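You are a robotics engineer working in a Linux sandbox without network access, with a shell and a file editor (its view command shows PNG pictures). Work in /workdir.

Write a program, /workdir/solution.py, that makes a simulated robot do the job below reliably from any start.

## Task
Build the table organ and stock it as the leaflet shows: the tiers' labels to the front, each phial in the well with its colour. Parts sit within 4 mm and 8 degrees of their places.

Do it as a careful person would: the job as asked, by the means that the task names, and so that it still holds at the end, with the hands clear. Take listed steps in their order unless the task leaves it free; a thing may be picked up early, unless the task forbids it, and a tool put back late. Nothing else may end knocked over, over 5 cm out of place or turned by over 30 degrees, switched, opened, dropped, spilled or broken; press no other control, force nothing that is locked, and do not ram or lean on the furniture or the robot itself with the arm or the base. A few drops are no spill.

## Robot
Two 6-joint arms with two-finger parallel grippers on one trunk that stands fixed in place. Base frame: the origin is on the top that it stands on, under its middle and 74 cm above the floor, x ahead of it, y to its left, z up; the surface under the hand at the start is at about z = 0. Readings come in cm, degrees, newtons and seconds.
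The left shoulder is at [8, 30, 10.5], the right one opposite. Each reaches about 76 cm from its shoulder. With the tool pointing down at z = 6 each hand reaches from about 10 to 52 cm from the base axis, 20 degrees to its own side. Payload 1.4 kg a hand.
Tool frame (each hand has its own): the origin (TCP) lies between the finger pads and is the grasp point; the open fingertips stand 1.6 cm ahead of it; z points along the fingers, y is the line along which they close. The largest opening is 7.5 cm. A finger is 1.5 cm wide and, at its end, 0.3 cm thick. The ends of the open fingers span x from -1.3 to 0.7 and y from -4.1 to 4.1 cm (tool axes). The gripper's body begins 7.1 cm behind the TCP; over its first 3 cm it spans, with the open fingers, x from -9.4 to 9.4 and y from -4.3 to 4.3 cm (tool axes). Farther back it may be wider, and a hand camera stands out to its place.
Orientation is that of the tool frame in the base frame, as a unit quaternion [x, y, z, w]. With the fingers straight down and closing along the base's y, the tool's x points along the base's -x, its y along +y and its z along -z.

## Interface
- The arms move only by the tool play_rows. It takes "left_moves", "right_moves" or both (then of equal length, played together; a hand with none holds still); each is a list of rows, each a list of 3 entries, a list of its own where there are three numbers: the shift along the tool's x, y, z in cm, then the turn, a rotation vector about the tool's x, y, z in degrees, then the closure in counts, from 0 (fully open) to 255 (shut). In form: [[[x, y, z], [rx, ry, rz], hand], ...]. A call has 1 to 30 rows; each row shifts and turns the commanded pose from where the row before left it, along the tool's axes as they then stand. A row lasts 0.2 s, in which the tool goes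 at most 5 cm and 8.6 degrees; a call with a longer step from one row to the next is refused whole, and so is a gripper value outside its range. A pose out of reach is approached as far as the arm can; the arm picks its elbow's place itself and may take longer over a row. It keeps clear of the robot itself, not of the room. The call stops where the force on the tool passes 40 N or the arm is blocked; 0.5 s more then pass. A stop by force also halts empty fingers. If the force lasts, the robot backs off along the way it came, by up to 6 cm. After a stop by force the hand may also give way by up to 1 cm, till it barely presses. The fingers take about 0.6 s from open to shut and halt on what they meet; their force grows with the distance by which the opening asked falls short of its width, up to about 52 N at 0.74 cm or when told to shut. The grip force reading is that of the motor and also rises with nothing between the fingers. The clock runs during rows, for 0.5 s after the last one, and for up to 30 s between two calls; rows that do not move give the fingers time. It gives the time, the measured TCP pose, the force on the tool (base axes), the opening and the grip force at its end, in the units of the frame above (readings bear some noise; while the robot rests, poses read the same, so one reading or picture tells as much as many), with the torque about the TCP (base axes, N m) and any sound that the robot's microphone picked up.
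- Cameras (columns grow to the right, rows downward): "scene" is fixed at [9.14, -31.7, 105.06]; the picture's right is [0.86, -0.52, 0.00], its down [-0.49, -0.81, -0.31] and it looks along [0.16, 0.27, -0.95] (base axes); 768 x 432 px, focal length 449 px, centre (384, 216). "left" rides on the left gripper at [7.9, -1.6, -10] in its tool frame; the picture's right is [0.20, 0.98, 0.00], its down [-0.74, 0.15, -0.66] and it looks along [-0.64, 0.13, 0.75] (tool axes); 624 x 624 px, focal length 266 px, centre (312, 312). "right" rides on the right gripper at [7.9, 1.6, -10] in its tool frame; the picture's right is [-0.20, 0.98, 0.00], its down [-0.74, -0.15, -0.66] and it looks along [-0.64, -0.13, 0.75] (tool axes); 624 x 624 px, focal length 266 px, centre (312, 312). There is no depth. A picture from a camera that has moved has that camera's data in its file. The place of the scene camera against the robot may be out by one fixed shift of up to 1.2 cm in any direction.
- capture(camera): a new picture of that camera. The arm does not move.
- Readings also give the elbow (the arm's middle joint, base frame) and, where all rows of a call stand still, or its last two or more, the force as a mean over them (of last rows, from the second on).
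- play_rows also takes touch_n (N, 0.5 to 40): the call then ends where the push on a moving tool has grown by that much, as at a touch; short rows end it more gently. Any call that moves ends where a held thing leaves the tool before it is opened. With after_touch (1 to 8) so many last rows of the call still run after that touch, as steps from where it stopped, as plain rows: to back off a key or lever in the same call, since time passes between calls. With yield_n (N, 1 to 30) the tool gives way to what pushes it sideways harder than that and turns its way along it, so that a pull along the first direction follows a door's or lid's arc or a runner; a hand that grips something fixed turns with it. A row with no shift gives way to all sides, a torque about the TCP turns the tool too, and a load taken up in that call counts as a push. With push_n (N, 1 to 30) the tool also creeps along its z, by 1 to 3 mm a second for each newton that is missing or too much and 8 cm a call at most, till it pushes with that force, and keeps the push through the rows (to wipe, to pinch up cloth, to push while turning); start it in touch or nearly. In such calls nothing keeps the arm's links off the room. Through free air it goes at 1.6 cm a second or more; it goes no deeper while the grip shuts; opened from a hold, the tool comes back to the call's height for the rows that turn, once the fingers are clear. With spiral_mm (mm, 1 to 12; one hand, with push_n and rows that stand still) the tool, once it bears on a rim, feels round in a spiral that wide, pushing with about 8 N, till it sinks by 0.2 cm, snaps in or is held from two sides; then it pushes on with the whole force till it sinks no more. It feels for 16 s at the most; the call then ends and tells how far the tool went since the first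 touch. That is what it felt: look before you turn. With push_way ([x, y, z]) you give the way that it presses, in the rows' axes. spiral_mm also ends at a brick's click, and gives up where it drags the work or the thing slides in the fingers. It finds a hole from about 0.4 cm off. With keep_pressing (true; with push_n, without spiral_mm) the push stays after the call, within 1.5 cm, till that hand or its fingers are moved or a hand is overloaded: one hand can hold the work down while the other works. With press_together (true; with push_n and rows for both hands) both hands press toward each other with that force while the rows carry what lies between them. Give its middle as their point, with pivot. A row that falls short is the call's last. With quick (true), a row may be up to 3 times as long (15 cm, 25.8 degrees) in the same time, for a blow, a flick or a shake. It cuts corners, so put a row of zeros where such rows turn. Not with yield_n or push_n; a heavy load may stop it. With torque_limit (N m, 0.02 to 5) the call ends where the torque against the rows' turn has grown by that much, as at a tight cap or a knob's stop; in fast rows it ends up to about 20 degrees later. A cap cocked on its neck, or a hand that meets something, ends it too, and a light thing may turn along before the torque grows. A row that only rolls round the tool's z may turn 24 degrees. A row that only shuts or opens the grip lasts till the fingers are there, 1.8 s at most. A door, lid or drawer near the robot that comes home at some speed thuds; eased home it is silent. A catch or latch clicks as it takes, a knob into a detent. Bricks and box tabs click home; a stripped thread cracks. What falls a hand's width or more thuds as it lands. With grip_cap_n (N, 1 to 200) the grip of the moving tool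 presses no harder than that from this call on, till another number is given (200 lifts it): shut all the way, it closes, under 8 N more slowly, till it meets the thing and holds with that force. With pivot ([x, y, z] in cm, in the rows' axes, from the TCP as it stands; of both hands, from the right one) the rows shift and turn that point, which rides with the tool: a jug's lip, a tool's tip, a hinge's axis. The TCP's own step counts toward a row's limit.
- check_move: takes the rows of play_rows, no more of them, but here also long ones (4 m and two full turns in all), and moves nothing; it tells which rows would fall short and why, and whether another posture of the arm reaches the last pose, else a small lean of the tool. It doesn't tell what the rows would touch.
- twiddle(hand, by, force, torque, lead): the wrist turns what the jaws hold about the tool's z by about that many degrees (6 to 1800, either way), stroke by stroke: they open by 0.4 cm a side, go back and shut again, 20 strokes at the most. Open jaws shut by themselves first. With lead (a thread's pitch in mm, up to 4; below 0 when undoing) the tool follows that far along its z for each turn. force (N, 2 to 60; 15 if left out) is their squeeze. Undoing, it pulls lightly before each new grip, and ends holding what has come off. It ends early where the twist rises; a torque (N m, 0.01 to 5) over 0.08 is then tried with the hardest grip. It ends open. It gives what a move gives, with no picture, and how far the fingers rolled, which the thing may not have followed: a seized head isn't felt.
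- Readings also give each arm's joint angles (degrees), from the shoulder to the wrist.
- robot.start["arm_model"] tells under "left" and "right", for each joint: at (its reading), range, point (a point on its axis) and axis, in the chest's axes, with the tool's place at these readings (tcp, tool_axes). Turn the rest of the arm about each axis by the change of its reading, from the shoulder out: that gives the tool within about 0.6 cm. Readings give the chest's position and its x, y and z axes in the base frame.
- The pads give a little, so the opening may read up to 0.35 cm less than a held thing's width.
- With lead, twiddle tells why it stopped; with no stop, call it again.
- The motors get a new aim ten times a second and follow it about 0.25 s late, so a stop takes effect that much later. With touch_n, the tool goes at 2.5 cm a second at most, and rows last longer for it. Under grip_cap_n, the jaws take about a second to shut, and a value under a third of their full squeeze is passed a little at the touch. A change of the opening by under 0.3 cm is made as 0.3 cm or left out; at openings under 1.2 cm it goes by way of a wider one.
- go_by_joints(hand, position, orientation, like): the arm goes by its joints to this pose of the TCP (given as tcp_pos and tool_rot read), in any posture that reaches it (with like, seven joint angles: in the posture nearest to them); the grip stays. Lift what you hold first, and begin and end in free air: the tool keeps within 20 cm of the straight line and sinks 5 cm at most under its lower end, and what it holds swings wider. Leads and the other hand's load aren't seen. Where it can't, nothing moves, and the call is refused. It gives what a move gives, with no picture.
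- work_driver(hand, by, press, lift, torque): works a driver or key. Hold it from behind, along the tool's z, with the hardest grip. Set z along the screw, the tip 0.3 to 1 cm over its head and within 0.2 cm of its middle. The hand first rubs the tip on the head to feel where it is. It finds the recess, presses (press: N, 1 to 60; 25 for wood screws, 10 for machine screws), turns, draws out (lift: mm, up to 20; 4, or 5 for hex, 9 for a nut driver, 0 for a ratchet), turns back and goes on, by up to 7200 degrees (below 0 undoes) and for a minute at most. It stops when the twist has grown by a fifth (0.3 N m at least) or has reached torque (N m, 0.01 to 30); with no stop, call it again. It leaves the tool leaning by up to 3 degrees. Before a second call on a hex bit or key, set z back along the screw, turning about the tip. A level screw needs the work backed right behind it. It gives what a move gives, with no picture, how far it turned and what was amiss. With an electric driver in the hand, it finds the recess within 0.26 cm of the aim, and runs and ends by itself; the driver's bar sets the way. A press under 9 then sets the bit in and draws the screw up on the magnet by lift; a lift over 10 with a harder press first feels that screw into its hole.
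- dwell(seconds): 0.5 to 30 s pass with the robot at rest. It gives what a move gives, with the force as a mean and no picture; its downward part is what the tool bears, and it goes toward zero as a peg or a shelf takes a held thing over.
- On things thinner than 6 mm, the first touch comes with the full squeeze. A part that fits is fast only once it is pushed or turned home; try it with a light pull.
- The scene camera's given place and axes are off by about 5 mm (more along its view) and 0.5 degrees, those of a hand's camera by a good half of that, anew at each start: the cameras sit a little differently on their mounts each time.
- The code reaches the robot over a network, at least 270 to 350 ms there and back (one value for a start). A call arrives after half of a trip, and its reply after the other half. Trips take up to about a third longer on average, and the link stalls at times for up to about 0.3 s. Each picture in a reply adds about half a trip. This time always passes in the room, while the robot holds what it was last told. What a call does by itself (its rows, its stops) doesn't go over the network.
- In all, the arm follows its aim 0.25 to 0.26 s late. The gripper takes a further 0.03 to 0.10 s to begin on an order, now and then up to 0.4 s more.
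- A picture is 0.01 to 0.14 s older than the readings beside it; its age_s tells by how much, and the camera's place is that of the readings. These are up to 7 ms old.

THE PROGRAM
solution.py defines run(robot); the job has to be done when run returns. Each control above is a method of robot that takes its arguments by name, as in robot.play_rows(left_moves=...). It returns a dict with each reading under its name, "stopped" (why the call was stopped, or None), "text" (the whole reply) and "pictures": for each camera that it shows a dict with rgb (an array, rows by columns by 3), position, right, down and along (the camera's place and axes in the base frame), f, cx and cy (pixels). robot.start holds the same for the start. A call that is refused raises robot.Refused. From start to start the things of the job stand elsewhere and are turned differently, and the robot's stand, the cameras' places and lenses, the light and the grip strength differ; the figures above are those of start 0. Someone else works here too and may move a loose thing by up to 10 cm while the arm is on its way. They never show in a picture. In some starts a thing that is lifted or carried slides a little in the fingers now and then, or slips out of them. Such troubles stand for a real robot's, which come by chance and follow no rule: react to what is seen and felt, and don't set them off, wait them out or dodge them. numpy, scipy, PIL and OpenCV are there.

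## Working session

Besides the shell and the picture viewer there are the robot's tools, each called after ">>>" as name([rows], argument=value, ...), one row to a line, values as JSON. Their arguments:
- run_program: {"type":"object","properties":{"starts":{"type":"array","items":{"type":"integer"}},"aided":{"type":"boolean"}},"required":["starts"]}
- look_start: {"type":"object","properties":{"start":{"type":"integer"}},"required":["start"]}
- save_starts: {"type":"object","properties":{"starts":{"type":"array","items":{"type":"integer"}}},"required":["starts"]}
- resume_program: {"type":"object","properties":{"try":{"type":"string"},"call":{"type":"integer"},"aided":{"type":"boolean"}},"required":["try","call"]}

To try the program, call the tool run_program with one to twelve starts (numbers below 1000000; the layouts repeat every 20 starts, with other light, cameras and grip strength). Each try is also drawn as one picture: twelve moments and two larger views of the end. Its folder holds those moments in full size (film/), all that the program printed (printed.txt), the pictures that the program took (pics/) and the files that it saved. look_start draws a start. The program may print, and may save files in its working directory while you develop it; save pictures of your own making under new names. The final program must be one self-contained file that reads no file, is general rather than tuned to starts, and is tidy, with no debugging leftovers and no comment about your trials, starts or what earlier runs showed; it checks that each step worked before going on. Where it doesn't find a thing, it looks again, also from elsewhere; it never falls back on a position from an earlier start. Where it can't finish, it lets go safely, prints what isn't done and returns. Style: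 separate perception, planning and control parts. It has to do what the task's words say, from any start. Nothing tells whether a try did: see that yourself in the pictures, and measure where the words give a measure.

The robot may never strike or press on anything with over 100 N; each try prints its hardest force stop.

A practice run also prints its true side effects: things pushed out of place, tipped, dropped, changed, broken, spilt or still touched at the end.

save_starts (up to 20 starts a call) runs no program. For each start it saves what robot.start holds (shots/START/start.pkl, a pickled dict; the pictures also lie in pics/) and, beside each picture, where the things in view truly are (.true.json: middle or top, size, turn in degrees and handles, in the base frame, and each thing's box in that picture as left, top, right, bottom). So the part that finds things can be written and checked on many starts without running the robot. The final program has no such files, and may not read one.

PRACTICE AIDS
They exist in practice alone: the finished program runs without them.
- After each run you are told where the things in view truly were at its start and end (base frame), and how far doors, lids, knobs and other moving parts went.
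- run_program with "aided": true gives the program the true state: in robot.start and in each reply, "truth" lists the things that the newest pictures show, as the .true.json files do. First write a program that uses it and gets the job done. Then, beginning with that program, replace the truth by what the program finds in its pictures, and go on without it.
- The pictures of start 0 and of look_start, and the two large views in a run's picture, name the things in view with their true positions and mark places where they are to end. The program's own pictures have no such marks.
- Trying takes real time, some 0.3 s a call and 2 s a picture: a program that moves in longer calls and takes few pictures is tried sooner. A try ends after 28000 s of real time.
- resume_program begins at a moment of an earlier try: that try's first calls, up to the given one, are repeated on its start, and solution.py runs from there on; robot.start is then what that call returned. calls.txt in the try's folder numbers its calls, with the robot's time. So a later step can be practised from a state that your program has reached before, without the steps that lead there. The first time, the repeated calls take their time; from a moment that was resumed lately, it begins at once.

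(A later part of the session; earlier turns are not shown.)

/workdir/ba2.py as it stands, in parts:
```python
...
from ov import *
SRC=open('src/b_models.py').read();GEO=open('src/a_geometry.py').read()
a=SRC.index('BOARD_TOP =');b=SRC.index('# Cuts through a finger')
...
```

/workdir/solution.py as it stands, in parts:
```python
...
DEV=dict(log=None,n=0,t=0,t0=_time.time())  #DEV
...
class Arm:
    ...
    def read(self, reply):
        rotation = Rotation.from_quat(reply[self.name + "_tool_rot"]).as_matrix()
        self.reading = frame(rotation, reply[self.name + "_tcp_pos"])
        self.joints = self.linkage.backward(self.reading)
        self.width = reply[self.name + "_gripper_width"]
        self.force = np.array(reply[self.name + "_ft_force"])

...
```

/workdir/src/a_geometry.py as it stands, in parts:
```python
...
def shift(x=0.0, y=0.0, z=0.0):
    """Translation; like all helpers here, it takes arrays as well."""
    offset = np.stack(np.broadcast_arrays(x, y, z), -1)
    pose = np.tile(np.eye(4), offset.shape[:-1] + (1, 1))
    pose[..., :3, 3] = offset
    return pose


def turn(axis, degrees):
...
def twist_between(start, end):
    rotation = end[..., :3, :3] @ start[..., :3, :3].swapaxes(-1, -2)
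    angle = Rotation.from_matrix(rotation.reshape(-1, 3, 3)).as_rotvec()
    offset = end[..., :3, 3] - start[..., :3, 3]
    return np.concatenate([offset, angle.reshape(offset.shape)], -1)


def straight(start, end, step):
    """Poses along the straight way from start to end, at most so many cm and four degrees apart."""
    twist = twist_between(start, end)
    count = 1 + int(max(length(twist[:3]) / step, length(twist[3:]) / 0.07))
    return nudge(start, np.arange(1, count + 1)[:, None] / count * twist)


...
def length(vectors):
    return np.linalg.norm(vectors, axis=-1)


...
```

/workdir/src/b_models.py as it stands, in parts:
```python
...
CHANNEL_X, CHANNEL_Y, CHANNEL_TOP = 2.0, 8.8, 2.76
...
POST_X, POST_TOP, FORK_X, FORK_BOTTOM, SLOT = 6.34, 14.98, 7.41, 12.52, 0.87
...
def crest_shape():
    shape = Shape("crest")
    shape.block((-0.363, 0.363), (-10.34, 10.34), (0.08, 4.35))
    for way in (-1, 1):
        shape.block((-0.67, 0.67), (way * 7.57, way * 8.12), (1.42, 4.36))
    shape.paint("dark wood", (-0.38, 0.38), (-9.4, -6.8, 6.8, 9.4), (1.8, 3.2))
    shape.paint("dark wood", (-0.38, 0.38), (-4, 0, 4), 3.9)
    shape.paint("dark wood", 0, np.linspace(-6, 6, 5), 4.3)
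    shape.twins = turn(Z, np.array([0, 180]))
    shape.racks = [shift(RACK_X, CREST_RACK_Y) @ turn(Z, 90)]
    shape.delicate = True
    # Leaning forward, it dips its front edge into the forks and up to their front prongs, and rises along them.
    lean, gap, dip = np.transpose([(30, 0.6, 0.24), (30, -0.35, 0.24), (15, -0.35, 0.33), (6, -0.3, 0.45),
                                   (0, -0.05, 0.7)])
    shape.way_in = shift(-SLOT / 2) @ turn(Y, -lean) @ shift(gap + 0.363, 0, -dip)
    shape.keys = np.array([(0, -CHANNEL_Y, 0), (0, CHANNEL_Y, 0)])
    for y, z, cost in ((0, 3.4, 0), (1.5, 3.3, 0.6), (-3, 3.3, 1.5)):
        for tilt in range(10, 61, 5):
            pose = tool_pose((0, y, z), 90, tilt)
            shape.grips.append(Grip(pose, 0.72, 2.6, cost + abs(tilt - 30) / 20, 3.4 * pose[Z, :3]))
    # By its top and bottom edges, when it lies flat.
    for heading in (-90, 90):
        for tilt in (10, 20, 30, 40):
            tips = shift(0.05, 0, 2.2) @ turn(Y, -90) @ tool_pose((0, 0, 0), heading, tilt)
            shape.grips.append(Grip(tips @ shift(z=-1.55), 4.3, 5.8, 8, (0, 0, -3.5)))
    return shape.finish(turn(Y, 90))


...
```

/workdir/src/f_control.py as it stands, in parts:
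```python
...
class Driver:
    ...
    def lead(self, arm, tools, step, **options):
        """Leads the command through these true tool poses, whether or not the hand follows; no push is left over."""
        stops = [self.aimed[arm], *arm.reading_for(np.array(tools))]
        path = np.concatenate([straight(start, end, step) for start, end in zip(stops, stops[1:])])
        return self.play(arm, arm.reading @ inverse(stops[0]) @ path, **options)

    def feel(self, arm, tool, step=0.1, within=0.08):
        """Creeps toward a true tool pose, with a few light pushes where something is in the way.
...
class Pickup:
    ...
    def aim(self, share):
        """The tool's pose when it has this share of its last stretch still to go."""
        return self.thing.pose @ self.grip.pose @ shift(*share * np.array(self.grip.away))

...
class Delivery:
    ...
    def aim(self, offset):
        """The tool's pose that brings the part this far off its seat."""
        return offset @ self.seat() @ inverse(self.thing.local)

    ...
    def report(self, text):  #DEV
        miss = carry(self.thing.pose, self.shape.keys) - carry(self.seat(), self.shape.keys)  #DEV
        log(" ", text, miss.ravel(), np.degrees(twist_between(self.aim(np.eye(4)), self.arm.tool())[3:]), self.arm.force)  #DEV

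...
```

```bash
cd /workdir; cat src/e_planning.py
```

```text
# ======================================================================================
# Planning
# ======================================================================================

# A part's pose, the way up from it, and how deep the part sits in its seat there.
Stand = namedtuple("Stand", "pose lift depth", defaults=[(0, 0, 3), 0])
Move = namedtuple("Move", "thing arm grip start end final")   # start and end are stands

OPEN = 7.5
FAR = 3.0           # gaps wider than this don't matter
DETOUR = 5.0        # the cost of a move as such
GOOD_PLAN = 13.0    # a plan this cheap is taken without looking further
SHUT_IN = 9.0       # a part whose best grip costs more is hard to get at


class Space:
    """The table and a list of solids (shape, pose) that a hand has to keep off."""

    def __init__(self, solids):
        self.solids = []
        for shape, pose in solids:
            corners = carry(pose, shape.corners)
            self.solids.append((shape, inverse(pose), corners.min(0) - FAR, corners.max(0) + FAR))

    def gap(self, tools, balls):
        """The narrowest gap between the balls and the solids, for each tool pose."""
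        points = carry(tools, balls[:, :3]).reshape(-1, 3)
        radii = np.tile(balls[:, 3], len(points) // len(balls))
        lows = np.ascontiguousarray(points.T - radii, np.float32)
        highs = np.ascontiguousarray(points.T + radii, np.float32)
        gaps = np.minimum(lows[Z], FAR)
        for shape, back, low, high in self.solids:
            near = np.flatnonzero((lows[Z] < high[Z]) & (lows[Y] < high[Y]) & (highs[Y] > low[Y])
                                  & (lows[X] < high[X]) & (highs[X] > low[X]))
            if len(near):
                away = shape.distance(carry(back, points[near])) - radii[near]
                gaps[near] = np.minimum(gaps[near], away)
        return gaps.reshape(tools.shape[:-2] + (len(balls),)).min(-1)


def park_pose(arm):
    return tool_pose((26, -33 * arm.sign, 22), 0, 23)


def solids_of(layout, without=None):
    return [(KIT[name], pose) for name, pose in layout.items() if name != without]


def space_for(world, arm, busy=()):
    """What the arm has to keep off at present."""
    other = arm.other
    solids = [(FIXTURES, np.eye(4)), (IDLE_HAND, other.tool())]
    if other.load:
        solids += [(other.load.shape, other.load.pose), *((BUSY_HAND, tool) for tool in (other.tool(), *busy))]
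    return Space(solids_of(world.layout()) + solids)


def space_in(layout, arm, name):
    """What the arm would have to keep off in this layout to move that part, with the other arm parked."""
    return Space(solids_of(layout, name) + [(FIXTURES, np.eye(4)), (IDLE_HAND, park_pose(arm.other))])


def across_sides(layout, x, z):
    """A pose midway between the same point of both sides, with its y axis through both."""
    right, left = (carry(layout[name], np.array([[x, 0, z]]))[0] for name in SIDE_NAMES)
    across = unit(left - right)
    forward = unit(np.cross(across, layout["plinth"][:3, Z]))
    return frame(np.c_[forward, across, np.cross(forward, across)], (left + right) / 2)


def seat_of(layout, name):
    """Where a part belongs, from the poses of the parts that carry it."""
    if name in SIDE_NAMES:
        channel = shift(CHANNEL_X, CHANNEL_Y * (2 * SIDE_NAMES.index(name) - 1), PLINTH_TOP)
        return Stand(layout["plinth"] @ channel, (0, 0, 3), CHANNEL_TOP - PLINTH_TOP)
    if name in ROWS:
        step = 2 - list(ROWS).index(name)
        return Stand(across_sides(layout, PIN_XS[step], STEPS[step][1]), (-1.2, 0, 3), PIN_HEIGHT)
    if name in WELLS:
        tier, y = WELLS[name]
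        return Stand(layout[tier] @ shift(0, y, WELL_FLOOR), (0, 0, 2.8), TIER_TOP - WELL_FLOOR)
    if name == "crest":
        return Stand(across_sides(layout, FORK_X, FORK_BOTTOM), (0, 0, 3.3), POST_TOP - FORK_BOTTOM)
    return Stand(layout["plinth"] @ shift(RING_X, 0, PLINTH_TOP), (0, 0, 2.4), RING_TOP - PLINTH_TOP)


def is_seated(layout, name, cm, degrees):
    """Whether a part is that near to its seat."""
    if not all(each in layout for each in (name, *CARRIERS[name])):
        return False
    shape, pose = KIT[name], layout[name]
    seat = nearest_twin(shape, seat_of(layout, name).pose, pose)
    return (length(carry(pose, shape.keys) - carry(seat, shape.keys)).max() < cm
            and np.degrees(length(twist_between(seat, pose)[3:])) < degrees)


def nearest_twin(shape, pose, near):
    """Of the poses that look the same as this one, the one that is turned most like near."""
    if shape.round:
        axes = pose[:3, :3].T @ near[:3, :3]
        return pose @ turn(Z, np.degrees(np.arctan2(axes[1, 0] - axes[0, 1], axes[0, 0] + axes[1, 1])))
    twins = pose @ shape.twins
    return twins[length(twist_between(twins, near)[:, 3:]).argmin()]


def strain(arm, joints):
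    """Cost of a posture: a stretched arm, a wrist bent far sideways, a joint near its end."""
    return ((np.maximum(60 - joints[..., 2], 0) / 15) ** 2 + ((joints[..., 4] - 90) / 35) ** 2
            + (np.maximum(10 - arm.linkage.margin(joints), 0) / 8) ** 2)


def arm_gap(arm, space, joints, tools, balls):
    """The narrowest gap of the hand's balls and of the forearm."""
    links = arm.linkage.links(joints)[0]
    along = np.linspace(0, 1, 5)[:, None]
    forearm = links[..., 1:2, :] * (1 - along) + links[..., 2:3, :] * along
    places = (shift(*arm.linkage.foot) @ turn(Z, arm.sign * joints[..., :1])
              @ shift(forearm[..., 0], 0, forearm[..., 1]))
    return np.minimum(space.gap(tools, balls), space.gap(places, np.array([[0, 0, 0, 4.0]])).min(-1))


def grip_costs(arm, space, shape, stand, grips):
    """For each grip of a part at this stand: its cost, and the twin pose that is best for it."""
    poses = stand.pose @ shape.twins
    tools = poses[:, None] @ np.array([grip.pose for grip in grips])
    aways = np.array([grip.away for grip in grips], float)
    openings = np.array([grip.opening for grip in grips])
    costs = np.full(tools.shape[:2], np.inf)
    likely = (tools[..., Z, Z] < 0.1) & (tools[..., Z, 3] - 11 * tools[..., Z, Z] > 8)
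    likely &= arm.linkage.margin(arm.linkage.backward(tools)) > -8
    for opening in set(openings):
        twin, grip = np.nonzero(likely & (openings == opening))
        if not len(twin):
            continue
        at, away = tools[twin, grip], aways[grip].T
        stops = np.stack([at, at @ shift(*away / 2), at @ shift(*away), shift(*stand.lift) @ at], 1)
        joints = arm.joints_for(stops, 1)
        fit = arm.linkage.margin(joints).min(1) > 1
        if not fit.any():
            continue
        balls = hand_balls(opening, arm.sign)
        own = Space([(shape, stand.pose)]).gap(at[fit], balls[balls[:, Z] < -1])
        gap = np.minimum(arm_gap(arm, space, joints[fit], stops[fit], balls).min(1), 2 * own)
        cost = strain(arm, joints[fit]).max(1) + (np.maximum(1.3 - gap, 0) / 0.5) ** 2
        costs[twin[fit], grip[fit]] = np.where(gap > 0.15, cost, np.inf)
    return costs.min(0) + [grip.cost / 2 for grip in grips], poses[costs.argmin(0)]


def ease_of_grip(world, layout, name):
    """The cost of the best grip on a part in this layout."""
    shape = KIT[name]
    return min(grip_costs(arm, space_in(layout, arm, name), shape, Stand(layout[name]), shape.grips)[0].min()
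               for arm in world.arms)


def free_stands(layout, thing, apart):
    """Clear places where a part can be set down: its racks, then others in random order."""
    shape, board = thing.shape, layout["board"]
    loose = Space([solid for solid in solids_of(layout, thing.name) if solid[0] is not BOARD])
    low, high = BOARD.boxes[0, :, :2]
    stands = []
    for rest in shape.rests:
        if rest is not shape.rests[0] and rest[Z, :3] @ thing.pose[Z, :3] < 0.7 and not (
                shape.round and thing.pose[Z, Z] < 0.7):
            continue
        outline = carry(rest, shape.points[::len(shape.points) // 40]) * [1, 1, 0]
        x, y = RANDOM.uniform(low - (4, 12), high + (0, 12), (int(300 * shape.radius ** 2), 2)).T
        places = shift(x, y) @ turn(Z, 15 * RANDOM.integers(24, size=len(x)))
        rim = carry(places, outline)[..., :2]
        on_board = ((rim > low + 0.3) & (rim < high - 0.3)).all((1, 2))
        beside = ((rim < low - 1) | (rim > high + 1)).all(1).any(1) & (rim > low - (6, 16)).all((1, 2))
        beside &= (rim < high + (0, 16)).all((1, 2))
        places = board @ (shift(z=-BOARD_TOP * beside) @ places)[on_board | beside]
        balls = np.c_[outline + [0, 0, 1.12], np.zeros(len(outline))]
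        clear = Space(solids_of(layout, thing.name)).gap(places, balls) > 1.1
        clear &= loose.gap(shift(z=2) @ places, balls) > apart
        stands += [Stand(place @ rest) for place in places[clear]]
    racks = [board @ rack for rack in shape.racks]
    return ([Stand(rack) for rack in racks if loose.gap(rack, shape.hull) > 0.9]
            + [stands[i] for i in RANDOM.permutation(len(stands))])


def plan_move(world, thing, later=None, whim=0.0):
    """The next move that brings a part toward its seat, or None.

    Where no good grip serves both ends, the way leads over free places. With a later layout, the
    move only sets the part aside, where it can be taken on from then. Whim varies the choice of grip.
    """
    shape, name, now = thing.shape, thing.name, world.layout()
    layouts = [now, later] if later else [now]
    spaces = [[space_in(layout, arm, name) for arm in world.arms] for layout in layouts]
    whims = RANDOM.uniform(0, whim, (2, len(shape.grips)))
    goal = seat_of(layouts[-1], name)
    start = Stand(thing.pose)
    if length(goal.pose[:3, 3] - thing.pose[:3, 3]) < goal.depth + 1:
        start = goal._replace(pose=thing.pose)
    stands, costs, poses, spare, batch = [], [], [], None, [start, goal]
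    while True:
        for stand in batch:
            found = [[grip_costs(arm, space, shape, stand, shape.grips) for arm, space in zip(world.arms, pair)]
                     for pair in spaces]
            stands.append(stand)
            costs.append([[cost for cost, _ in pair] for pair in found])
            poses.append([pose for _, pose in found[0]])
        first, then = np.array(costs)[:, 0] + whims, np.array(costs)[:, -1]
        if not (np.isfinite(first[0]).any() and np.isfinite(then[1]).any()):
            return None
        legs = (then[:, None] + then[None]).min((2, 3)) + DETOUR
        to_goal = np.where(np.arange(len(stands)) == 1, 0, np.inf)
        for _ in range(3):
            to_goal = np.minimum(to_goal, (legs + to_goal).min(1))
        totals = (first[0] + first).min((1, 2)) + DETOUR + to_goal
        totals[:2 if later else 1] = np.inf
        if totals.min() <= GOOD_PLAN + whim + 0.15 * (len(stands) - 2) or len(stands) > 250:
            break
        spare = free_stands(now, thing, 2.8 if later else 1.1) if spare is None else spare
        if not spare:
            break
        batch, spare = spare[:30], spare[30:]
    end = totals.argmin()
    if not np.isfinite(totals[end]):
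        return None
    arm, grip = np.unravel_index((first[0] + first[end]).argmin(), first[0].shape)
    return Move(thing, world.arms[arm], shape.grips[grip], start._replace(pose=poses[0][arm][grip]),
                stands[end]._replace(pose=poses[end][arm][grip]), end == 1)


def plan_step(world, names, whim):
    """The next move toward seating the first of these parts, or None.

    A later part that would be shut in by then, or one that is in the way now, is set aside first.
    """
    now = world.layout()
    later, laters = dict(now), {}
    for name in names:
        laters[name] = dict(later)
        later[name] = seat_of(later, name).pose
    for name in names[1:]:
        if length(now[name][:2, 3] - now["plinth"][:2, 3]) < 24:
            cost = ease_of_grip(world, laters[name], name)
            if cost > SHUT_IN and ease_of_grip(world, now, name) < cost - 3:
                move = plan_move(world, world[name], laters[name])
                if move:
                    return move
    move = plan_move(world, world[names[0]], whim=whim)
    for name in sorted(names[1:], key=lambda name: length(now[name][:3, 3] - now[names[0]][:3, 3]))[:4]:
        rest = {other: pose for other, pose in now.items() if other != name}
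        if not move and ease_of_grip(world, now, names[0]) == np.inf > ease_of_grip(world, rest, names[0]):
            move = plan_move(world, world[name], laters[name])
    return move


def can_deliver(world, move):
    """Whether the hand reaches the end of its move, and is clear there, with the part as it is held now."""
    thing, arm = move.thing, move.arm
    tool = move.end.pose @ inverse(thing.local)
    joints = arm.joints_for(tool)
    balls = hand_balls(move.grip.opening, arm.sign)
    gap = arm_gap(arm, space_in(world.layout(), arm, thing.name), joints, tool, balls[balls[:, Z] < -1])
    return arm.linkage.margin(joints) > -1 and gap > 0


def plan_set_down(world, move):
    """Moves that would take the held part of a failed move out of the hand, best first."""
    thing, arm, layout = move.thing, move.arm, world.layout()
    space, grip = space_in(layout, arm, thing.name), move.grip._replace(pose=inverse(thing.local))
    stands = [move.start._replace(depth=0), *free_stands(layout, thing, 1.1)[:150], move.end]
    options = []
    for stand in stands:
        (cost,), (pose,) = grip_costs(arm, space, thing.shape, stand, [grip])
        if cost < np.inf:
            final = move.final and stand is move.end
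            cost += 5 * (stand is not stands[0]) + 100 * (stand is move.end)
            options.append((cost, move._replace(end=stand._replace(pose=pose), final=final)))
    return [option for _, option in sorted(options, key=lambda option: option[0])]


def plan_path(arm, space, goal, balls):
    """Joint angles along a smooth, clear path to the goal angles, or None."""
    start = arm.joints
    t = np.linspace(0, 1, 26)[:, None]
    blend = np.hstack([(1 - t) ** 3, 3 * t * (1 - t) ** 2, 3 * t * t * (1 - t), t ** 3])
    end_gaps = space.gap(arm.tool(np.array([start, goal])), balls)
    ends = inverse(arm.linkage.forward(np.array([start, goal]))) @ arm.tool(np.array([start, goal]))
    offsets = nudge(ends[0], t * twist_between(*ends))
    least_margin = min(arm.linkage.margin(start), arm.linkage.margin(goal), 0)

    def judge(bends):
        knots = np.stack([0 * bends[:, 0] + start, bends[:, 0], bends[:, 1], 0 * bends[:, 0] + goal], 1)
        paths = blend @ knots
        tools = arm.linkage.forward(paths) @ offsets
        steps = length(np.diff(tools[..., :3, 3], axis=1)) + 0.15 * length(np.diff(paths, axis=1))
        gone = np.c_[np.zeros(len(paths)), np.cumsum(steps, 1)]
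        needed = np.minimum(end_gaps[0] + 0.15 * gone, end_gaps[1] + 0.15 * (gone[:, -1:] - gone))
        lack = np.maximum(np.minimum(needed, 2.5) - arm_gap(arm, space, paths, tools, balls), 0)
        beyond = np.maximum(least_margin - arm.linkage.margin(paths), 0)
        cost = gone[:, -1] + 60 * (lack ** 2).sum(1) + 60 * lack.max(1) + 20 * beyond.sum(1)
        slack = np.clip(0.6 * needed, 0.15, 1.3)
        return paths, cost, (lack < slack).all(1) & (beyond.max(1) < 1), lack.max(1)

    mean = np.array([start + (goal - start) / 3, start + 2 * (goal - start) / 3])
    paths, cost, clear, lack = judge(mean[None])
    if clear[0] and lack[0] < 0.15:
        return paths[0]
    best = (cost[0], paths[0]) if clear[0] else (np.inf, None)
    scale = np.tile([6.0, 14, 14, 14, 8, 10], (2, 1))
    mean = mean + [0, -8, -6, 0, 0, 0]
    for attempt in range(14):
        bends = mean + scale * RANDOM.normal(size=(40, 2, 6))
        bends[0] = mean
        paths, cost, clear, lack = judge(bends)
        for i in np.flatnonzero(clear):
            best = min(best, (cost[i], paths[i]), key=lambda path: path[0])
        if (clear & (lack < 0.25)).any() and attempt >= 1 or best[1] is not None and attempt >= 5:
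            break
        elite = bends[np.argsort(cost)[:7]]
        mean, scale = elite.mean(0), 0.5 * scale + 0.55 * elite.std(0)
    return best[1]


def plan_view(world, arms, points, floor, normals=None, busy=()):
    """The arm and its clear tool pose, above the floor, that show the points best; or None.

    With normals, the points lie on faces, which are to be seen squarely. Busy are poses
    that the other hand is going to take.
    """
    best = (0, None)
    for arm in arms:
        count, balls = 800, hand_balls(max(arm.width, 4), arm.sign)
        aims = points[RANDOM.integers(len(points), size=count)]
        distance = RANDOM.uniform(18, 36, count)
        sight = arm.mount[:3, 3] + distance[:, None] * (arm.mount[:3, :3] @ unit(np.array([0, -0.35, 1])))
        tools = tool_pose(aims.T, RANDOM.uniform(-110, 110, count), RANDOM.uniform(0, 60, count))
        tools = tools @ shift(*-sight.T)
        joints = arm.joints_for(tools, 1)
        costs = strain(arm, joints) + length(joints - arm.joints) / 80
        lowest = (carry(tools, balls[:, :3])[..., Z] - balls[:, 3]).min(1)
        fit = np.flatnonzero((arm.linkage.margin(joints) > 4) & (lowest > floor) & (costs < 7))
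        if len(fit):
            space = space_for(world, arm, busy) if arm.other.load else space_in(world.layout(), arm, None)
            fit = fit[arm_gap(arm, space, joints[fit], tools[fit], balls) > 0.95 * FAR][:40]
        view = View(arm)
        if not arm.other.load:
            view.other_hand = park_pose(arm.other)
        for i in fit:
            view.camera = tools[i] @ arm.mount
            rays = view.camera[:3, 3] - points
            worth = world.visible(view, points) / np.maximum(length(rays), 25)
            if normals is not None:
                worth *= np.clip((unit(rays) * normals).sum(1), 0, 0.6)
            best = max(best, (worth.sum() / (1 + costs[i] / 8), (arm, tools[i])), key=lambda option: option[0])
    return best[1]
```

```bash
cd /workdir; cat src/f_control.py
```

```text
# ======================================================================================
# Control
# ======================================================================================

class Trouble(Exception):
    """A step didn't work out; the job looks again and tries anew."""


class Driver:
    """Moves the arms and takes the pictures."""

    def __init__(self, robot, world):
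        self.robot, self.world = robot, world
        self.closure = {arm: 0 for arm in world.arms}
        self.aimed = {arm: arm.reading for arm in world.arms}   # what the commands would give in free air
        self.held_width = {}
        self.last_picture = None

    def send(self, arm, rows, **options):
        try:
            reply = self.robot.play_rows(**{arm.name + "_moves": rows}, **options)
        except self.robot.Refused as refusal:
            raise Trouble(f"a move was refused: {refusal}") from None
        for each in self.world.arms:
            each.read(reply)
        record(reply, arm, rows, options)  #DEV
        return reply["stopped"]

    def play(self, arm, readings, **options):
        """Leads the tool through these poses, given as they would read. Returns whether it touched."""
        poses = np.concatenate([arm.reading[None], readings])
        steps = twist_between(np.eye(4), inverse(poses[:-1]) @ poses[1:])
        rows = [[step[:3].tolist(), np.degrees(step[3:]).tolist(), self.closure[arm]] for step in steps]
        stopped = None
        while rows and not stopped:
            stopped, rows = self.send(arm, rows[:30], **options), rows[30:]
        self.aimed[arm] = arm.reading if stopped else self.aimed[arm] @ inverse(poses[0]) @ poses[-1]
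        if arm.load and stopped and "left the tool" in stopped:
            self.send(arm, [[[0, 0, 0], [0, 0, 0], self.closure[arm]]] * 4)
        for each in self.world.arms:
            if each.load and each.width < 0.5 * self.held_width[each]:
                name = each.load.name
                self.world.lose(each.load)
                raise Trouble(f"the {name} slipped out of the hand")
        if stopped and "touch_n" not in options:
            raise Trouble(stopped)
        return bool(stopped)

    def open_to(self, arm, opening):
        """Sets the opening that the fingers take with the next move."""
        self.closure[arm] = round(255 * (1 - opening / OPEN))

    def work_fingers(self, arm, opening, squeeze=200):
        self.open_to(arm, opening)
        self.send(arm, [[[0, 0, 0], [0, 0, 0], self.closure[arm]]] * 2, grip_cap_n=squeeze)
        self.held_width[arm] = arm.width

    def glide(self, arm, tool, step=1.0, **options):
        """Goes straight to a true tool pose, by so many cm a row; a push that is on adds to it."""
        return self.play(arm, straight(arm.reading, arm.reading_for(tool), step), **options)

    def lead(self, arm, tools, step, **options):
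        """Leads the command through these true tool poses, whether or not the hand follows; no push is left over."""
        stops = [self.aimed[arm], *arm.reading_for(np.array(tools))]
        path = np.concatenate([straight(start, end, step) for start, end in zip(stops, stops[1:])])
        return self.play(arm, arm.reading @ inverse(stops[0]) @ path, **options)

    def feel(self, arm, tool, step=0.1, within=0.08):
        """Creeps toward a true tool pose, with a few light pushes where something is in the way.

        Returns how far it has remained short.
        """
        way, pushed = unit(twist_between(arm.tool(), tool)[:3]), 0
        for _ in range(3):
            touched = self.glide(arm, tool, step, touch_n=8)
            short = twist_between(arm.tool(), tool)[:3] @ way
            pushed = short if touched else pushed + short
            if not touched and short < within:
                break
            log("    push", touched, twist_between(arm.tool(), tool)[:3], arm.force)  #DEV
            if not touched and pushed > 0.6:
                break
        return short

    def balls_of(self, arm):
        """Balls that stand for the hand and its load."""
        balls = hand_balls(max(arm.width, OPEN * (1 - self.closure[arm] / 255)), arm.sign)
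        if arm.load:
            hull = arm.load.shape.hull
            balls = np.vstack([balls, np.c_[carry(arm.load.local, hull[:, :3]), hull[:, 3]]])
        return balls

    def roomiest(self, arm, tools, gap):
        """The first of these tool poses that is in easy reach and has this gap all round, or None."""
        joints = arm.joints_for(tools)
        gaps = arm_gap(arm, space_for(self.world, arm), joints, tools, self.balls_of(arm))
        return next(iter(tools[(arm.linkage.margin(joints) > 3) & (gaps > gap)]), None)

    def travel(self, arm, tool):
        """Goes to a true tool pose along a clear path."""
        goal = arm.joints_for(tool)
        if arm.linkage.margin(goal) < -4:
            raise Trouble("a pose is out of reach")
        for _ in range(3):
            path = plan_path(arm, space_for(self.world, arm), goal, self.balls_of(arm))
            if path is not None:
                break
        else:
            raise Trouble("there is no clear path")
        tools = arm.linkage.forward(path)
        steps = twist_between(tools[:-1], tools[1:])
        effort = np.maximum(length(steps[:, :3]) / 4.0, np.degrees(length(steps[:, 3:])) / 7.0)
        effort = np.r_[0, np.cumsum(effort + 1e-6)]
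        time = np.linspace(0, 1, int(1.6 * effort[-1]) + 4)[1:]
        gone = effort[-1] * (3 * time ** 2 - 2 * time ** 3)
        self.play(arm, arm.linkage.forward(np.transpose([np.interp(gone, effort, angles) for angles in path.T])))
        self.aimed[arm] = arm.reading

    def park(self, arm):
        if length(twist_between(arm.tool(), park_pose(arm)) / spread(3, 10)) > 1:
            self.travel(arm, park_pose(arm))

    def settle(self, arm, tool, keys=np.zeros((1, 3)), within=0.06, tries=4):
        """Corrects till the key points (tool frame) are where this tool pose puts them.

        Returns False if something holds the hand off.
        """
        before = np.inf
        for _ in range(tries):
            now = arm.tool()
            miss, twist = carry(tool, keys) - carry(now, keys), twist_between(now, tool)
            if length(miss * [1, 1, 0.4]).max() < within and np.degrees(length(twist[3:])) < 1:
                break
            if length(twist[:3]) > max(0.35, 0.7 * before):
                log("    held off", twist[:3], arm.force)  #DEV
                return False
            before = length(twist[:3])
            self.glide(arm, nudge(now, 0.8 * twist))
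        return True

    def look(self, arm):
        """Takes a picture and lets the world learn from it."""
        picture = Picture(self.robot.capture(camera=arm.name)["pictures"][arm.name]["rgb"], arm)
        before = arm.camera()  #DEV
        if self.world["plinth"].local is None:
            anchor(self.world, picture)
        else:
            self.world.observe(picture)
        if self.world["board"].local is not None:
            picture.over_board = inverse(self.world["board"].pose) @ picture.camera
            self.last_picture = picture
        record_look(self, picture, before)  #DEV
        return picture


class Scout:
    """Looks round the table for the things, and for those that have gone from their places."""

    # Tool point, heading and tilt for the right arm; the left one takes their mirror images.
    OVERVIEWS = (((28, -14, 23), 20, 22), ((29, -7, 23), 45, 28), ((25, -24, 21), 0, 19), ((30, -36, 23), 0, 22))
    ROUNDS = 14

    def __init__(self, driver):
        self.driver, self.world = driver, driver.world
        self.album = []         # the pictures taken since a thing was last moved
        self.surveyed = False

    def look(self, arm):
        picture = self.driver.look(arm)
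        if picture.matched:
            self.album = self.album[-7:] + [picture]

    def search(self, tumbled, rating=FOUND):
        for picture in self.album:
            picture.camera, picture.explained = self.world["board"].pose @ picture.over_board, {}
        for thing in self.world.missing():
            locate(self.world, thing, self.album, tumbled or thing.fell_at is not None, rating)

    def survey(self, start):
        """Looks over the whole table, with one arm after the other."""
        driver, world = self.driver, self.world
        for arm in world.arms:
            if arm.tool()[Z, 3] < 18:
                world.sight_fingers(Picture(start["pictures"][arm.name]["rgb"], arm))
                driver.glide(arm, tool_pose((36, -30 * arm.sign, 22), 0, 20), 2.5)
        for arm, rating in zip(world.arms[::-1], (FOUND + 0.2, FOUND)):
            driver.park(arm.other)
            for (x, y, z), heading, tilt in self.OVERVIEWS:
                driver.travel(arm, tool_pose((x, y * arm.sign, z), heading * arm.sign, tilt))
                self.look(arm)
            driver.park(arm)
            if self.album:
                self.search(False, rating)
        if len(self.album) < 5:
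            raise Trouble("the plinth isn't to be seen")
        self.surveyed = True

    def view(self, points, floor, normals=None):
        found = plan_view(self.world, self.world.arms, points, floor, normals)
        if found:
            arm, tool = found
            self.driver.park(arm.other)
            self.driver.open_to(arm, OPEN)
            self.driver.travel(arm, tool)
            self.look(arm)

    def sweep(self, thing, radius):
        """Looks where the thing may be and where the album shows least."""
        grid = np.stack(np.meshgrid(np.arange(12.0, 62, 2), np.arange(-64.0, 65, 2), 3.5), -1).reshape(-1, 3)
        grid = grid[in_work_area(grid)]
        centre = thing.pose[:3, 3] if thing.missed else thing.fell_at
        if centre is None:
            centre, radius = carry(self.world["board"].pose, BOARD.middle[None])[0], radius + 30
        weights = np.exp(-2 * (length(grid - centre * [1, 1, 0]) / radius) ** 4)
        for picture in self.album:
            weights[self.world.visible(picture, grid) & (length(grid - picture.camera[:3, 3]) < 40)] *= 0.3
        tallest = max(each.shape.corners[:, Z].max() for each in self.world.missing() if each.shape is not LEAFLET
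                      or each is thing)
        self.view(grid[RANDOM.choice(len(grid), 150, p=weights / weights.sum())], np.clip(tallest + 3.5, 11, 18.5))

    def find_missing(self):
        """Looks, and looks again from elsewhere, till every thing is known."""
        for turn_number in range(self.ROUNDS):
            missing = self.world.missing()
            if not missing:
                return
            log("MISSING", [thing.name for thing in missing])  #DEV
            self.sweep(missing[turn_number % len(missing)], 11 + 2 * turn_number)
            if len(self.album) > 1:
                self.search(turn_number % 3 == 2)
        if self.world.missing():
            raise Trouble(f"the {self.world.missing()[0].name} isn't to be found")

    def read_label(self, tier):
        """Looks at the tier's long faces till it is clear which has the label."""
        for _ in range(4):
            if tier.label_votes:
                return
            faces = [carry(tier.pose, label_line(face, 0.5)[::3]) for face in (-1, 1)]
            normals = np.repeat([-tier.pose[:3, X], tier.pose[:3, X]], len(faces[0]), 0)
            self.view(np.vstack(faces), 8, normals)
        if not tier.label_votes:
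            raise Trouble(f"the label of the {tier.name} isn't to be seen")


class Pickup:
    """Takes a part up for a move."""

    def __init__(self, driver, move):
        self.driver, self.world, self.move = driver, driver.world, move
        self.thing, self.arm, self.grip = move.thing, move.arm, move.grip

    def aim(self, share):
        """The tool's pose when it has this share of its last stretch still to go."""
        return self.thing.pose @ self.grip.pose @ shift(*share * np.array(self.grip.away))

    def look(self):
        self.driver.look(self.arm)
        if self.world.missing():
            raise Trouble(f"the {self.world.missing()[0].name} isn't where it was")
        if length(twist_between(self.thing.pose, self.move.start.pose) / spread(1.5, 15)) > 1:
            raise Trouble(f"the {self.thing.name} doesn't lie as it seemed to")

    def close_in(self):
        driver, arm = self.driver, self.arm
        driver.glide(arm, self.aim(0.55), 0.6, touch_n=8)
        self.look()
        if not (driver.settle(arm, self.aim(0.5), within=0.1) and driver.feel(arm, self.aim(0), 0.4, 0.25) < 0.45
                and driver.settle(arm, self.aim(0), within=0.08)):
            raise Trouble(f"something keeps the hand from the {self.thing.name}")
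        self.look()
        log("  before grip", twist_between(arm.tool(), self.aim(0))[:3])  #DEV
        driver.work_fingers(arm, 0, self.thing.shape.squeeze)
        log("  width", arm.width, self.grip.width)  #DEV
        if abs(arm.width - self.grip.width) > 0.4:
            driver.work_fingers(arm, self.grip.opening)
            self.thing.missed = True
            raise Trouble(f"the fingers didn't get the {self.thing.name} right")

    def run(self):
        driver, arm, thing, start = self.driver, self.arm, self.thing, self.move.start
        thing.local = nearest_twin(thing.shape, thing.pose, start.pose)
        driver.park(arm.other)
        driver.open_to(arm, self.grip.opening)
        outlook = driver.roomiest(arm, shift(z=[6, 4, 6, 4]) @ self.aim(1) @ shift(z=[-3, -3, 0, 0]), 1.5)
        if outlook is not None:
            driver.travel(arm, outlook)
            self.look()
        driver.travel(arm, self.aim(1))
        self.look()
        retreat = arm.tool()
        try:
            self.close_in()
        except Trouble:
            driver.lead(arm, [retreat], 0.4)
            raise
        self.world.attach(thing, arm, inverse(self.grip.pose))
        thing.seated = False
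        gripped, lifted = thing.local, shift(*start.lift) @ arm.tool()
        driver.glide(arm, shift(z=min(start.depth + 1.5, start.lift[Z])) @ arm.tool(), 0.4)
        driver.glide(arm, lifted, 0.6)
        self.world.loosen(thing, spread((0.05, 0.02, 0.05), (0.3, 1, 0.3)))
        driver.look(arm)
        miss = twist_between(inverse(self.grip.pose), thing.local)  #DEV
        log("  in hand", miss[:3], np.degrees(miss[3:]), arm.width)  #DEV
        if length(twist_between(inverse(gripped), inverse(thing.local)) / spread(0.9, 12)) > 1:
            raise Trouble(f"the {thing.name} has slid in the fingers")


class Delivery:
    """Brings the held part to the end of its move, feels it into place and lets it go."""

    # Where to try, in turn; and how a touch may shift the part in the grip.
    PECKS = ((0, 0, 0), (0, 0, 0), (0.13, 0, -0.05), (-0.13, 0, 0.05), (0, 0.13, 0), (0, -0.13, 0))
    TOUCHED = spread((0.05, 0.02, 0.05), (0.3, 2, 0.3))

    def __init__(self, driver, move):
        self.driver, self.world, self.move = driver, driver.world, move
        self.thing, self.arm, self.shape, self.depth = move.thing, move.arm, move.thing.shape, move.end.depth
        self.eyes = [move.arm]

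    def seat(self):
        pose = seat_of(self.world.layout(), self.thing.name).pose if self.move.final else self.move.end.pose
        return nearest_twin(self.shape, pose, self.move.end.pose)

    def aim(self, offset):
        """The tool's pose that brings the part this far off its seat."""
        return offset @ self.seat() @ inverse(self.thing.local)

    def over_rim(self, pose, aside):
        upright = nearest_twin(self.shape, self.seat(), np.eye(4))
        return self.aim(shift(*aside) @ shift(z=self.depth) @ upright @ pose @ inverse(upright))

    def heights(self):
        return (carry(self.thing.pose, self.shape.keys) - carry(self.seat(), self.shape.keys))[:, Z]

    def report(self, text):  #DEV
        miss = carry(self.thing.pose, self.shape.keys) - carry(self.seat(), self.shape.keys)  #DEV
        log(" ", text, miss.ravel(), np.degrees(twist_between(self.aim(np.eye(4)), self.arm.tool())[3:]), self.arm.force)  #DEV

    def look(self):
        """Returns whether the part was seen where it is believed to be."""
        return any([self.thing in self.driver.look(arm).matched for arm in self.eyes])

    def look_after_touch(self, hard):
        """A touch may have shifted the part in the grip, its carriers in their seats, and the whole organ."""
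        world = self.world
        world.loosen(self.thing, self.TOUCHED)
        if self.move.final:
            organ = [world["plinth"], *(thing for thing in world.known() if thing.seated)]
            world.jolt(organ, spread((1, 1, 0), (0, 0, 4)) * (0.15 if hard else 0.02))
            for name in CARRIERS[self.thing.name]:
                world.loosen(world[name], spread((0.02, 0.02, 0), (0.05 + 0.3 * self.shape.delicate, 0.05, 0.05)))
        self.look()

    def check(self):
        """Looks whether the part and its seat are as they should be, with the other camera if need be."""
        world, thing = self.world, self.thing
        held = thing.local
        if not self.look() or length(twist_between(inverse(held), inverse(thing.local)) / spread(0.6, 6)) > 1:
            self.call_observer()
            world.loosen(thing, SLID)
            self.look()
        if self.move.final and any(world[name].missed for name in CARRIERS[thing.name]):
            raise Trouble(f"the seat of the {thing.name} isn't where it was")
        if not can_deliver(world, self.move._replace(end=self.move.end._replace(pose=self.seat()))):
            raise Trouble(f"the {thing.name} can't be put in as it is held now")

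    def call_observer(self):
        """Brings the other hand's camera up to watch."""
        points = carry(self.thing.pose, self.shape.points[::8])
        found = len(self.eyes) == 1 and plan_view(self.world, [self.arm.other], points, 10, busy=[self.aim(shift())])
        if found:
            self.driver.open_to(self.arm.other, OPEN)
            self.driver.travel(*found)
            self.eyes.insert(0, self.arm.other)

    def enter(self, way, aside):
        """One try to get the part in. Returns whether it is down."""
        driver, arm = self.driver, self.arm
        tools = self.over_rim(way, aside)
        if not driver.settle(arm, tools[0], carry(self.thing.local, self.shape.keys), 0.06, 5):
            return False
        driver.aimed[arm] = arm.reading
        self.report(f"hover {aside}")  #DEV
        if self.depth:
            if self.shape.delicate:
                driver.lead(arm, tools[1:2], 0.12, touch_n=8); self.report("swept")  #DEV
                free = not driver.lead(arm, tools[1:], 0.12, touch_n=8)
            else:
                free = all(driver.feel(arm, tool) < 0.45 for tool in tools[1:])
            self.report("entry")  #DEV
            self.look_after_touch(not free)
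            self.report("entered")  #DEV
            if self.heights().max() > self.depth - 0.2:
                return False
        free = driver.feel(arm, self.aim(shift(z=-0.05))) < 0.45
        self.look_after_touch(not free)
        self.report("down")  #DEV
        return self.heights().max() < np.clip(self.depth / 2, 0.35, 0.6)

    def draw_out(self, seated):
        """Draws the part straight up till it is clear of the rim, with the tool as it would be in the seat."""
        above, rise = (self.arm.tool() - seated)[Z, 3], max(self.depth + 0.7 - self.heights().min(), 0.4)
        self.driver.lead(self.arm, shift(z=above + np.array([0.3, rise])) @ seated, 0.3)

    def run(self):
        driver, arm, thing, move = self.driver, self.arm, self.thing, self.move
        way = self.shape.way_in if self.depth else shift(z=[0.35])
        driver.travel(arm, self.aim(shift(*move.end.lift)))
        self.world.loosen(thing, spread((0.03, 0.01, 0.03), (0.2, 0.5, 0.2)))
        self.check()
        loops = globals().get('DEV_LOOP', 0) * (self.depth > 0)  #DEV
        if loops: self.PECKS = ((0, 0, 0),) * loops + self.PECKS  #DEV
        for attempt, aside in enumerate(self.PECKS):
            driver.glide(arm, shift(z=0.3) @ self.over_rim(way[0], aside), 0.5)
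            if attempt or self.shape.delicate and self.depth:
                self.call_observer()
            self.check()
            seated = self.aim(shift())
            if attempt < loops: log("RESULT", self.enter(way, aside)); self.draw_out(seated); self.check(); continue  #DEV
            if self.enter(way, aside):
                break
            self.draw_out(seated)
            self.check()
        else:
            raise Trouble(f"the {thing.name} doesn't go in")
        self.world.detach(thing, spread((0.12, 0.12, 0.06), 1.2))
        driver.work_fingers(arm, move.grip.opening)
        driver.glide(arm, arm.tool() @ shift(*move.grip.away), 0.6)
        self.look()
        if move.final:  #DEV
            miss = twist_between(self.seat(), thing.pose)  #DEV
            log("  placed", miss[:3], np.degrees(miss[3:]))  #DEV
        if loops: raise SystemExit  #DEV
```

```bash
cd /workdir; cat src/g_job.py; cat lg.sh; sed -n 1,60p ov.py
```

```text
# ======================================================================================
# The job
# ======================================================================================

class Job:
    """Seats the parts in the leaflet's order; after any trouble it looks again and plans anew."""

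    MOST_TROUBLES = 9       # for one part
    MOST_MOVES = 70

    def __init__(self, robot):
        self.robot, self.world = robot, World(robot.start)
        self.driver = Driver(robot, self.world)
        self.scout = Scout(self.driver)
        self.troubles = dict.fromkeys(STEPS_OF_JOB, 0)
        self.trouble_run = 0    # troubles since the last move that worked
        self.move = None
        self.inspected = False

    def to_do(self):
        """The parts that aren't seen to sit in their seats."""
        layout = self.world.layout()
        for name in STEPS_OF_JOB:
            thing = self.world[name]
            laden = any(self.world[other].seated for other in STEPS_OF_JOB if name in CARRIERS[other])
            thing.seated = laden or is_seated(layout, name, *((0.5, 8) if thing.seated else (0.4, 6)))
            thing.seated &= all(self.world[carrier].seated for carrier in CARRIERS[name] if carrier != "plinth")
        return [name for name in STEPS_OF_JOB if not self.world[name].seated]

    def free_hands(self):
        """Sets down what a failed move has left in a hand."""
        if self.move and self.move.arm.load:
            self.driver.park(self.move.arm.other)
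            options = plan_set_down(self.world, self.move)
            if not options:
                raise Trouble(f"there is no place to set the {self.move.thing.name} down")
            log("SET DOWN", len(options), options[0].end.pose[:3, 3])  #DEV
            Delivery(self.driver, options[RANDOM.integers(min(len(options), 1 + self.trouble_run // 2))]).run()

    def get_clear(self):
        """Lifts a hand that has lost its load away from where that fell."""
        if self.move and self.move.thing.fell_at is not None and self.driver.closure[self.move.arm] == 255:
            arm = self.move.arm
            self.driver.work_fingers(arm, self.move.grip.opening)
            higher = self.driver.roomiest(arm, shift(z=[9, 7, 5, 3]) @ arm.tool() @ shift(z=-2), 0.5)
            if higher is not None:
                self.driver.travel(arm, higher)

    def inspect(self):
        """Looks the finished organ over from the front."""
        self.driver.park(self.world.arms[0])
        points = np.vstack([carry(self.world[name].pose, KIT[name].points[::60]) for name in STEPS_OF_JOB])
        self.scout.view(points, 12)
        self.inspected = True

    def advance(self):
        """Does the next thing that has to be done. Returns False when nothing is left."""
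        if not self.scout.surveyed:
            self.scout.survey(self.robot.start)
        self.free_hands()
        self.get_clear()
        self.scout.find_missing()
        self.world.sort_phials()
        names = self.to_do()
        dev_save(self)  #DEV
        if not names:
            if self.inspected:
                return False
            self.inspect()
            return True
        if set(SIDE_NAMES) <= set(names):
            sides = [self.world[name] for name in SIDE_NAMES]
            across = [(inverse(self.world["plinth"].pose) @ side.pose)[Y, 3] for side in sides]
            self.world.rename(sides, SIDE_NAMES[::-1] if across[0] > across[1] else SIDE_NAMES)
        if names[0] in ROWS:
            self.scout.read_label(self.world[names[0]])
        self.move = move = plan_step(self.world, names, 1.5 * self.troubles[names[0]])
        if not move:
            raise Trouble(f"there is no way to move the {names[0]}")
        log("MOVE", move.thing.name, move.arm.name, move.grip.width, "final" if move.final else move.end.pose[:3, 3], "tilt", round(np.degrees(np.arccos(-move.grip.pose[2, 2]))), f"t={DEV['t']:.0f}")  #DEV
        self.scout.album, self.inspected = [], False
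        Pickup(self.driver, move).run()
        Delivery(self.driver, move).run()
        return True

    def work(self):
        for _ in range(self.MOST_MOVES):
            try:
                if not self.advance():
                    return
                self.trouble_run = 0
            except Trouble as trouble:
                log("TROUBLE", trouble)  #DEV
                self.trouble_run += 1
                name = next((name for name in STEPS_OF_JOB if not self.world[name].seated), STEPS_OF_JOB[-1])
                self.troubles[name] += 1
                if self.troubles[name] > self.MOST_TROUBLES:
                    raise
            last = self.driver.last_picture
            if not self.scout.album and last and last.matched and all(t.fell_at is None for t in self.world.missing()):
                self.scout.album = [last]
        raise Trouble("it takes too many moves")

    def withdraw(self):
        """Lets go of what is held, on a free place if at all possible, and takes both hands away."""
        for step in (self.free_hands, *(partial(self.driver.park, arm) for arm in self.world.arms * 2)):
            with suppress(Trouble):
                step()


def run(robot):
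    job = Job(robot)
    job.scout.surveyed = dev_load(job)  #DEV
    try:
        job.work()
    except Trouble as trouble:
        print("Stopped:", trouble)
    job.withdraw()
    layout = job.world.layout()
    undone = [name for name in STEPS_OF_JOB if job.world[name].missed or not is_seated(layout, name, 0.5, 8)]
    print("Not done: " + ", ".join(undone) if undone else "The organ is built and stocked.")
#!/bin/bash
# lg.sh run : short log
grep -E 'MOVE|TROUBLE|MISSING|SLID|STOP|SOUND|SET DOWN|placed|!' runs/$1*/log.txt | cut -c1-${2:-140}
# ov.py run scale cols n[:x0,y0,x1,y1]...  overlay of the estimate (rotated pictures)
from an import *
import glob,json
exec(open('dev_solution.py').read())
log=lambda *a:0
def view_of(run,L,n):
    fs=sorted([f for f in glob.glob(run+'/pics/*.png') if '/000_' not in f],key=lambda f:int(f.split('/')[-1].split('_')[0]))
    k=L[n]['cap']-1 if 'cap' in L[n] else sorted(L).index(n)+7
    return cv2.imread(fs[k])[:,:,::-1]
ST=pickle.load(open('shots/0/start.pkl','rb'))
NM=lambda k:k if k in KIT else k+' tier' if k+' tier' in KIT else k+' phial'
def scene(run,L,n):
    l=L[n];w=World(ST);a=w.arms[l['arm']=='right'];a.joints=a.seen_at=l['joints'];a.errors=l['errors'].copy();a.width=l['width']
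    if 'mount' in l: a.mount=l['mount']
    o=w.arms[l['arm']!='right'];o.joints=l.get('other',o.linkage.backward(tool_pose((25,-33*o.sign,22),0,20)))
    o.errors=next((L[m]['errors'] for m in sorted(L,key=lambda m:abs(m-n)) if L[m]['arm']!=l['arm']),o.errors)
    p=Picture(view_of(run,L,n),a);p.camera=l['camera']
    for k,T in l['poses'].items(): w[NM(k)].local=T
    return w,a,p
def overlay(w,p,sc,crop=None,dots=True):
    im=cv2.resize(p.rgb.astype(np.uint8)[:,:,::-1],None,fx=sc,fy=sc,interpolation=cv2.INTER_CUBIC)
    for t in w.known() if dots else []:
        P,D=w.samples(p,t)
        for u in p.project(carry(t.pose,P)): cv2.circle(im,tuple(np.round(((u+.5)*sc-.5)*8).astype(int)),int(6+3*sc),(255,255,0),-1,cv2.LINE_AA,3)
    im=im[::-1,::-1]
    if crop: x0,y0,x1,y1=(int(c*sc) for c in crop);im=im[y0:y1,x0:x1]
    return im.copy()
def montage(ims,cols,out='v/a.png'):
    h=max(i.shape[0] for i in ims);w=max(i.shape[1] for i in ims);ims=[cv2.copyMakeBorder(i,0,h-i.shape[0],0,w-i.shape[1],0) for i in ims]
    while len(ims)%cols: ims.append(np.zeros_like(ims[0]))
    cv2.imwrite(out,np.vstack([np.hstack(ims[k:k+cols]) for k in range(0,len(ims),cols)]))
if __name__=='__main__':
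    run=glob.glob(f'runs/{sys.argv[1]}*')[0];L=loadall(run+'/looks.pkl');sc=float(sys.argv[2]);ims=[]
    for s in sys.argv[4:]:
        dots=not s.startswith('r');s=s.lstrip('r');n=int(s.split(':')[0]);crop=list(map(int,s.split(':')[1].split(','))) if ':' in s else (0,190,624,624)
        w,a,p=scene(run,L,n);im=overlay(w,p,sc,crop,dots);cv2.putText(im,str(n),(3,18),0,.7,(0,255,255),2);ims.append(im)
    montage(ims,int(sys.argv[3]))
```

```bash
cd /workdir; python - <<'E'
import re
p='src/a_geometry.py';s=open(p).read()
s=s.replace('''    """Poses along the straight way from start to end, at most so many cm and four degrees apart."""
    twist = twist_between(start, end)
    count = 1 + int(max(length(twist[:3]) / step, length(twist[3:]) / 0.07))''','''    """Poses along the straight way from start to end, at most so many cm and a few degrees apart."""
    twist = twist_between(start, end)
    count = 1 + int(max(length(twist[:3]) / step, length(twist[3:]) / min(step / 6, 0.07)))''')
open(p,'w').write(s)
p='src/b_models.py';s=open(p).read()
a=s.index("    # Leaning forward, it dips");b=s.index("    shape.keys = np.array([(0, -CHANNEL_Y, 0), (0, CHANNEL_Y, 0)])\n    for y, z, cost")
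s=s[:a]+'''    # Leaning forward, it dips its front edge into the forks, bears on their front prongs and slides down them.
    lean, x, z = np.transpose([(20, 0.5, 0.25), (20, 0.45, -0.22), (20, -0.3, -0.35), (20, -0.3, -0.6),
                               (10, -0.35, -0.8), (0, -0.35, -0.9)])
    shape.way_in = shift(x - SLOT / 2, 0, z) @ turn(Y, -lean) @ shift(0.363)
    shape.way_down = shift([-0.35, 0], 0, [0.6, -0.05])
'''+s[b:]
open(p,'w').write(s)
p='src/f_control.py';s=open(p).read()
s=s.replace('''                driver.lead(arm, tools[1:2], 0.12, touch_n=8); self.report("swept")  #DEV
''','''                for k in range(1, 5): driver.lead(arm, tools[k:k + 1], 0.12, touch_n=8); self.report(f"way{k}")  #DEV
                tools = tools[4:]  #DEV
''')
s=s.replace('''        free = driver.feel(arm, self.aim(shift(z=-0.05))) < 0.45
''','''        if self.depth and self.shape.delicate:
            driver.lead(arm, self.aim(self.shape.way_down[:1]), 0.12, touch_n=8); self.report("collars")  #DEV
            free = not driver.lead(arm, self.aim(self.shape.way_down[1:]), 0.12, touch_n=8)
            self.report("bottom")  #DEV
        else:
            free = driver.feel(arm, self.aim(shift(z=-0.05))) < 0.45
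''')
open(p,'w').write(s)
E
./build.sh 016_start40 86; echo "DEV_LOOP=6" >> solution.py
```

```text
runs/016_start40/state_86.pkl
```

>>> resume_program(try="016_start40", call=86)

```text
start 40: the program ran to its end; ended at 429 s after 168 calls; force stops 0; side effects: none; picture: runs/018_start40/film.png
truly, at the start (base frame, cm): stepped organ side middle [34.5, 5.5, 8.7], turned -90.0 degrees; stepped organ side middle [34.5, 10.0, 8.7], turned -90.0 degrees; organ crest board middle [34.5, -23.5, 3.4], turned 0.0 degrees; base note tier middle [34.5, -37.3, 2.1], turned -180.0 degrees; brown capped phial middle [31.2, 22.0, 4.2], turned -90.0 degrees; blue capped phial middle [37.4, 28.0, 4.2], turned -90.0 degrees; red capped phial middle [24.8, 17.9, 4.2], turned -90.0 degrees; heart note tier middle [34.5, -45.1, 2.1], turned -180.0 degrees; pink capped phial middle [35.7, 16.6, 4.2], turned -45.0 degrees; purple capped phial middle [24.5, 29.3, 4.2], turned 31.0 degrees; white capped phial middle [31.2, 16.0, 4.2], turned -90.0 degrees; head note tier middle [34.5, -29.5, 2.1], turned -180.0 degrees; yellow capped phial middle [37.4, 22.0, 4.2], turned -90.0 degrees; orange capped phial middle [25.0, 22.0, 4.2], turned -90.0 degrees; green capped phial middle [31.2, 28.0, 4.2], turned -90.0 degrees; china blotter pot middle [46.3, 20.1, 4.3], turned 162.0 degrees
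truly, at the end (base frame, cm): stepped organ side middle [35.6, -17.8, 10.3], turned -90.0 degrees; stepped organ side middle [35.4, -0.2, 10.3], turned -90.0 degrees; organ crest board middle [42.9, -8.9, 17.5], turned 91.0 degrees; base note tier middle [34.5, -37.3, 2.1], turned -180.0 degrees; brown capped phial middle [31.2, 22.0, 4.2], turned -90.0 degrees; blue capped phial middle [37.4, 28.0, 4.2], turned -90.0 degrees; red capped phial middle [24.8, 17.9, 4.2], turned -90.0 degrees; heart note tier middle [34.5, -45.1, 2.1], turned -180.0 degrees; pink capped phial middle [35.7, 16.6, 4.2], turned -45.0 degrees; purple capped phial middle [24.5, 29.3, 4.2], turned 31.0 degrees; white capped phial middle [31.2, 16.0, 4.2], turned -90.0 degrees; head note tier middle [34.5, -29.5, 2.1], turned -180.0 degrees; yellow capped phial middle [37.4, 22.0, 4.2], turned -90.0 degrees; orange capped phial middle [25.0, 22.0, 4.2], turned -90.0 degrees; green capped phial middle [31.2, 28.0, 4.2], turned -90.0 degrees; table organ plinth middle [33.5, -9.0, 2.6], turned -90.0 degrees
```

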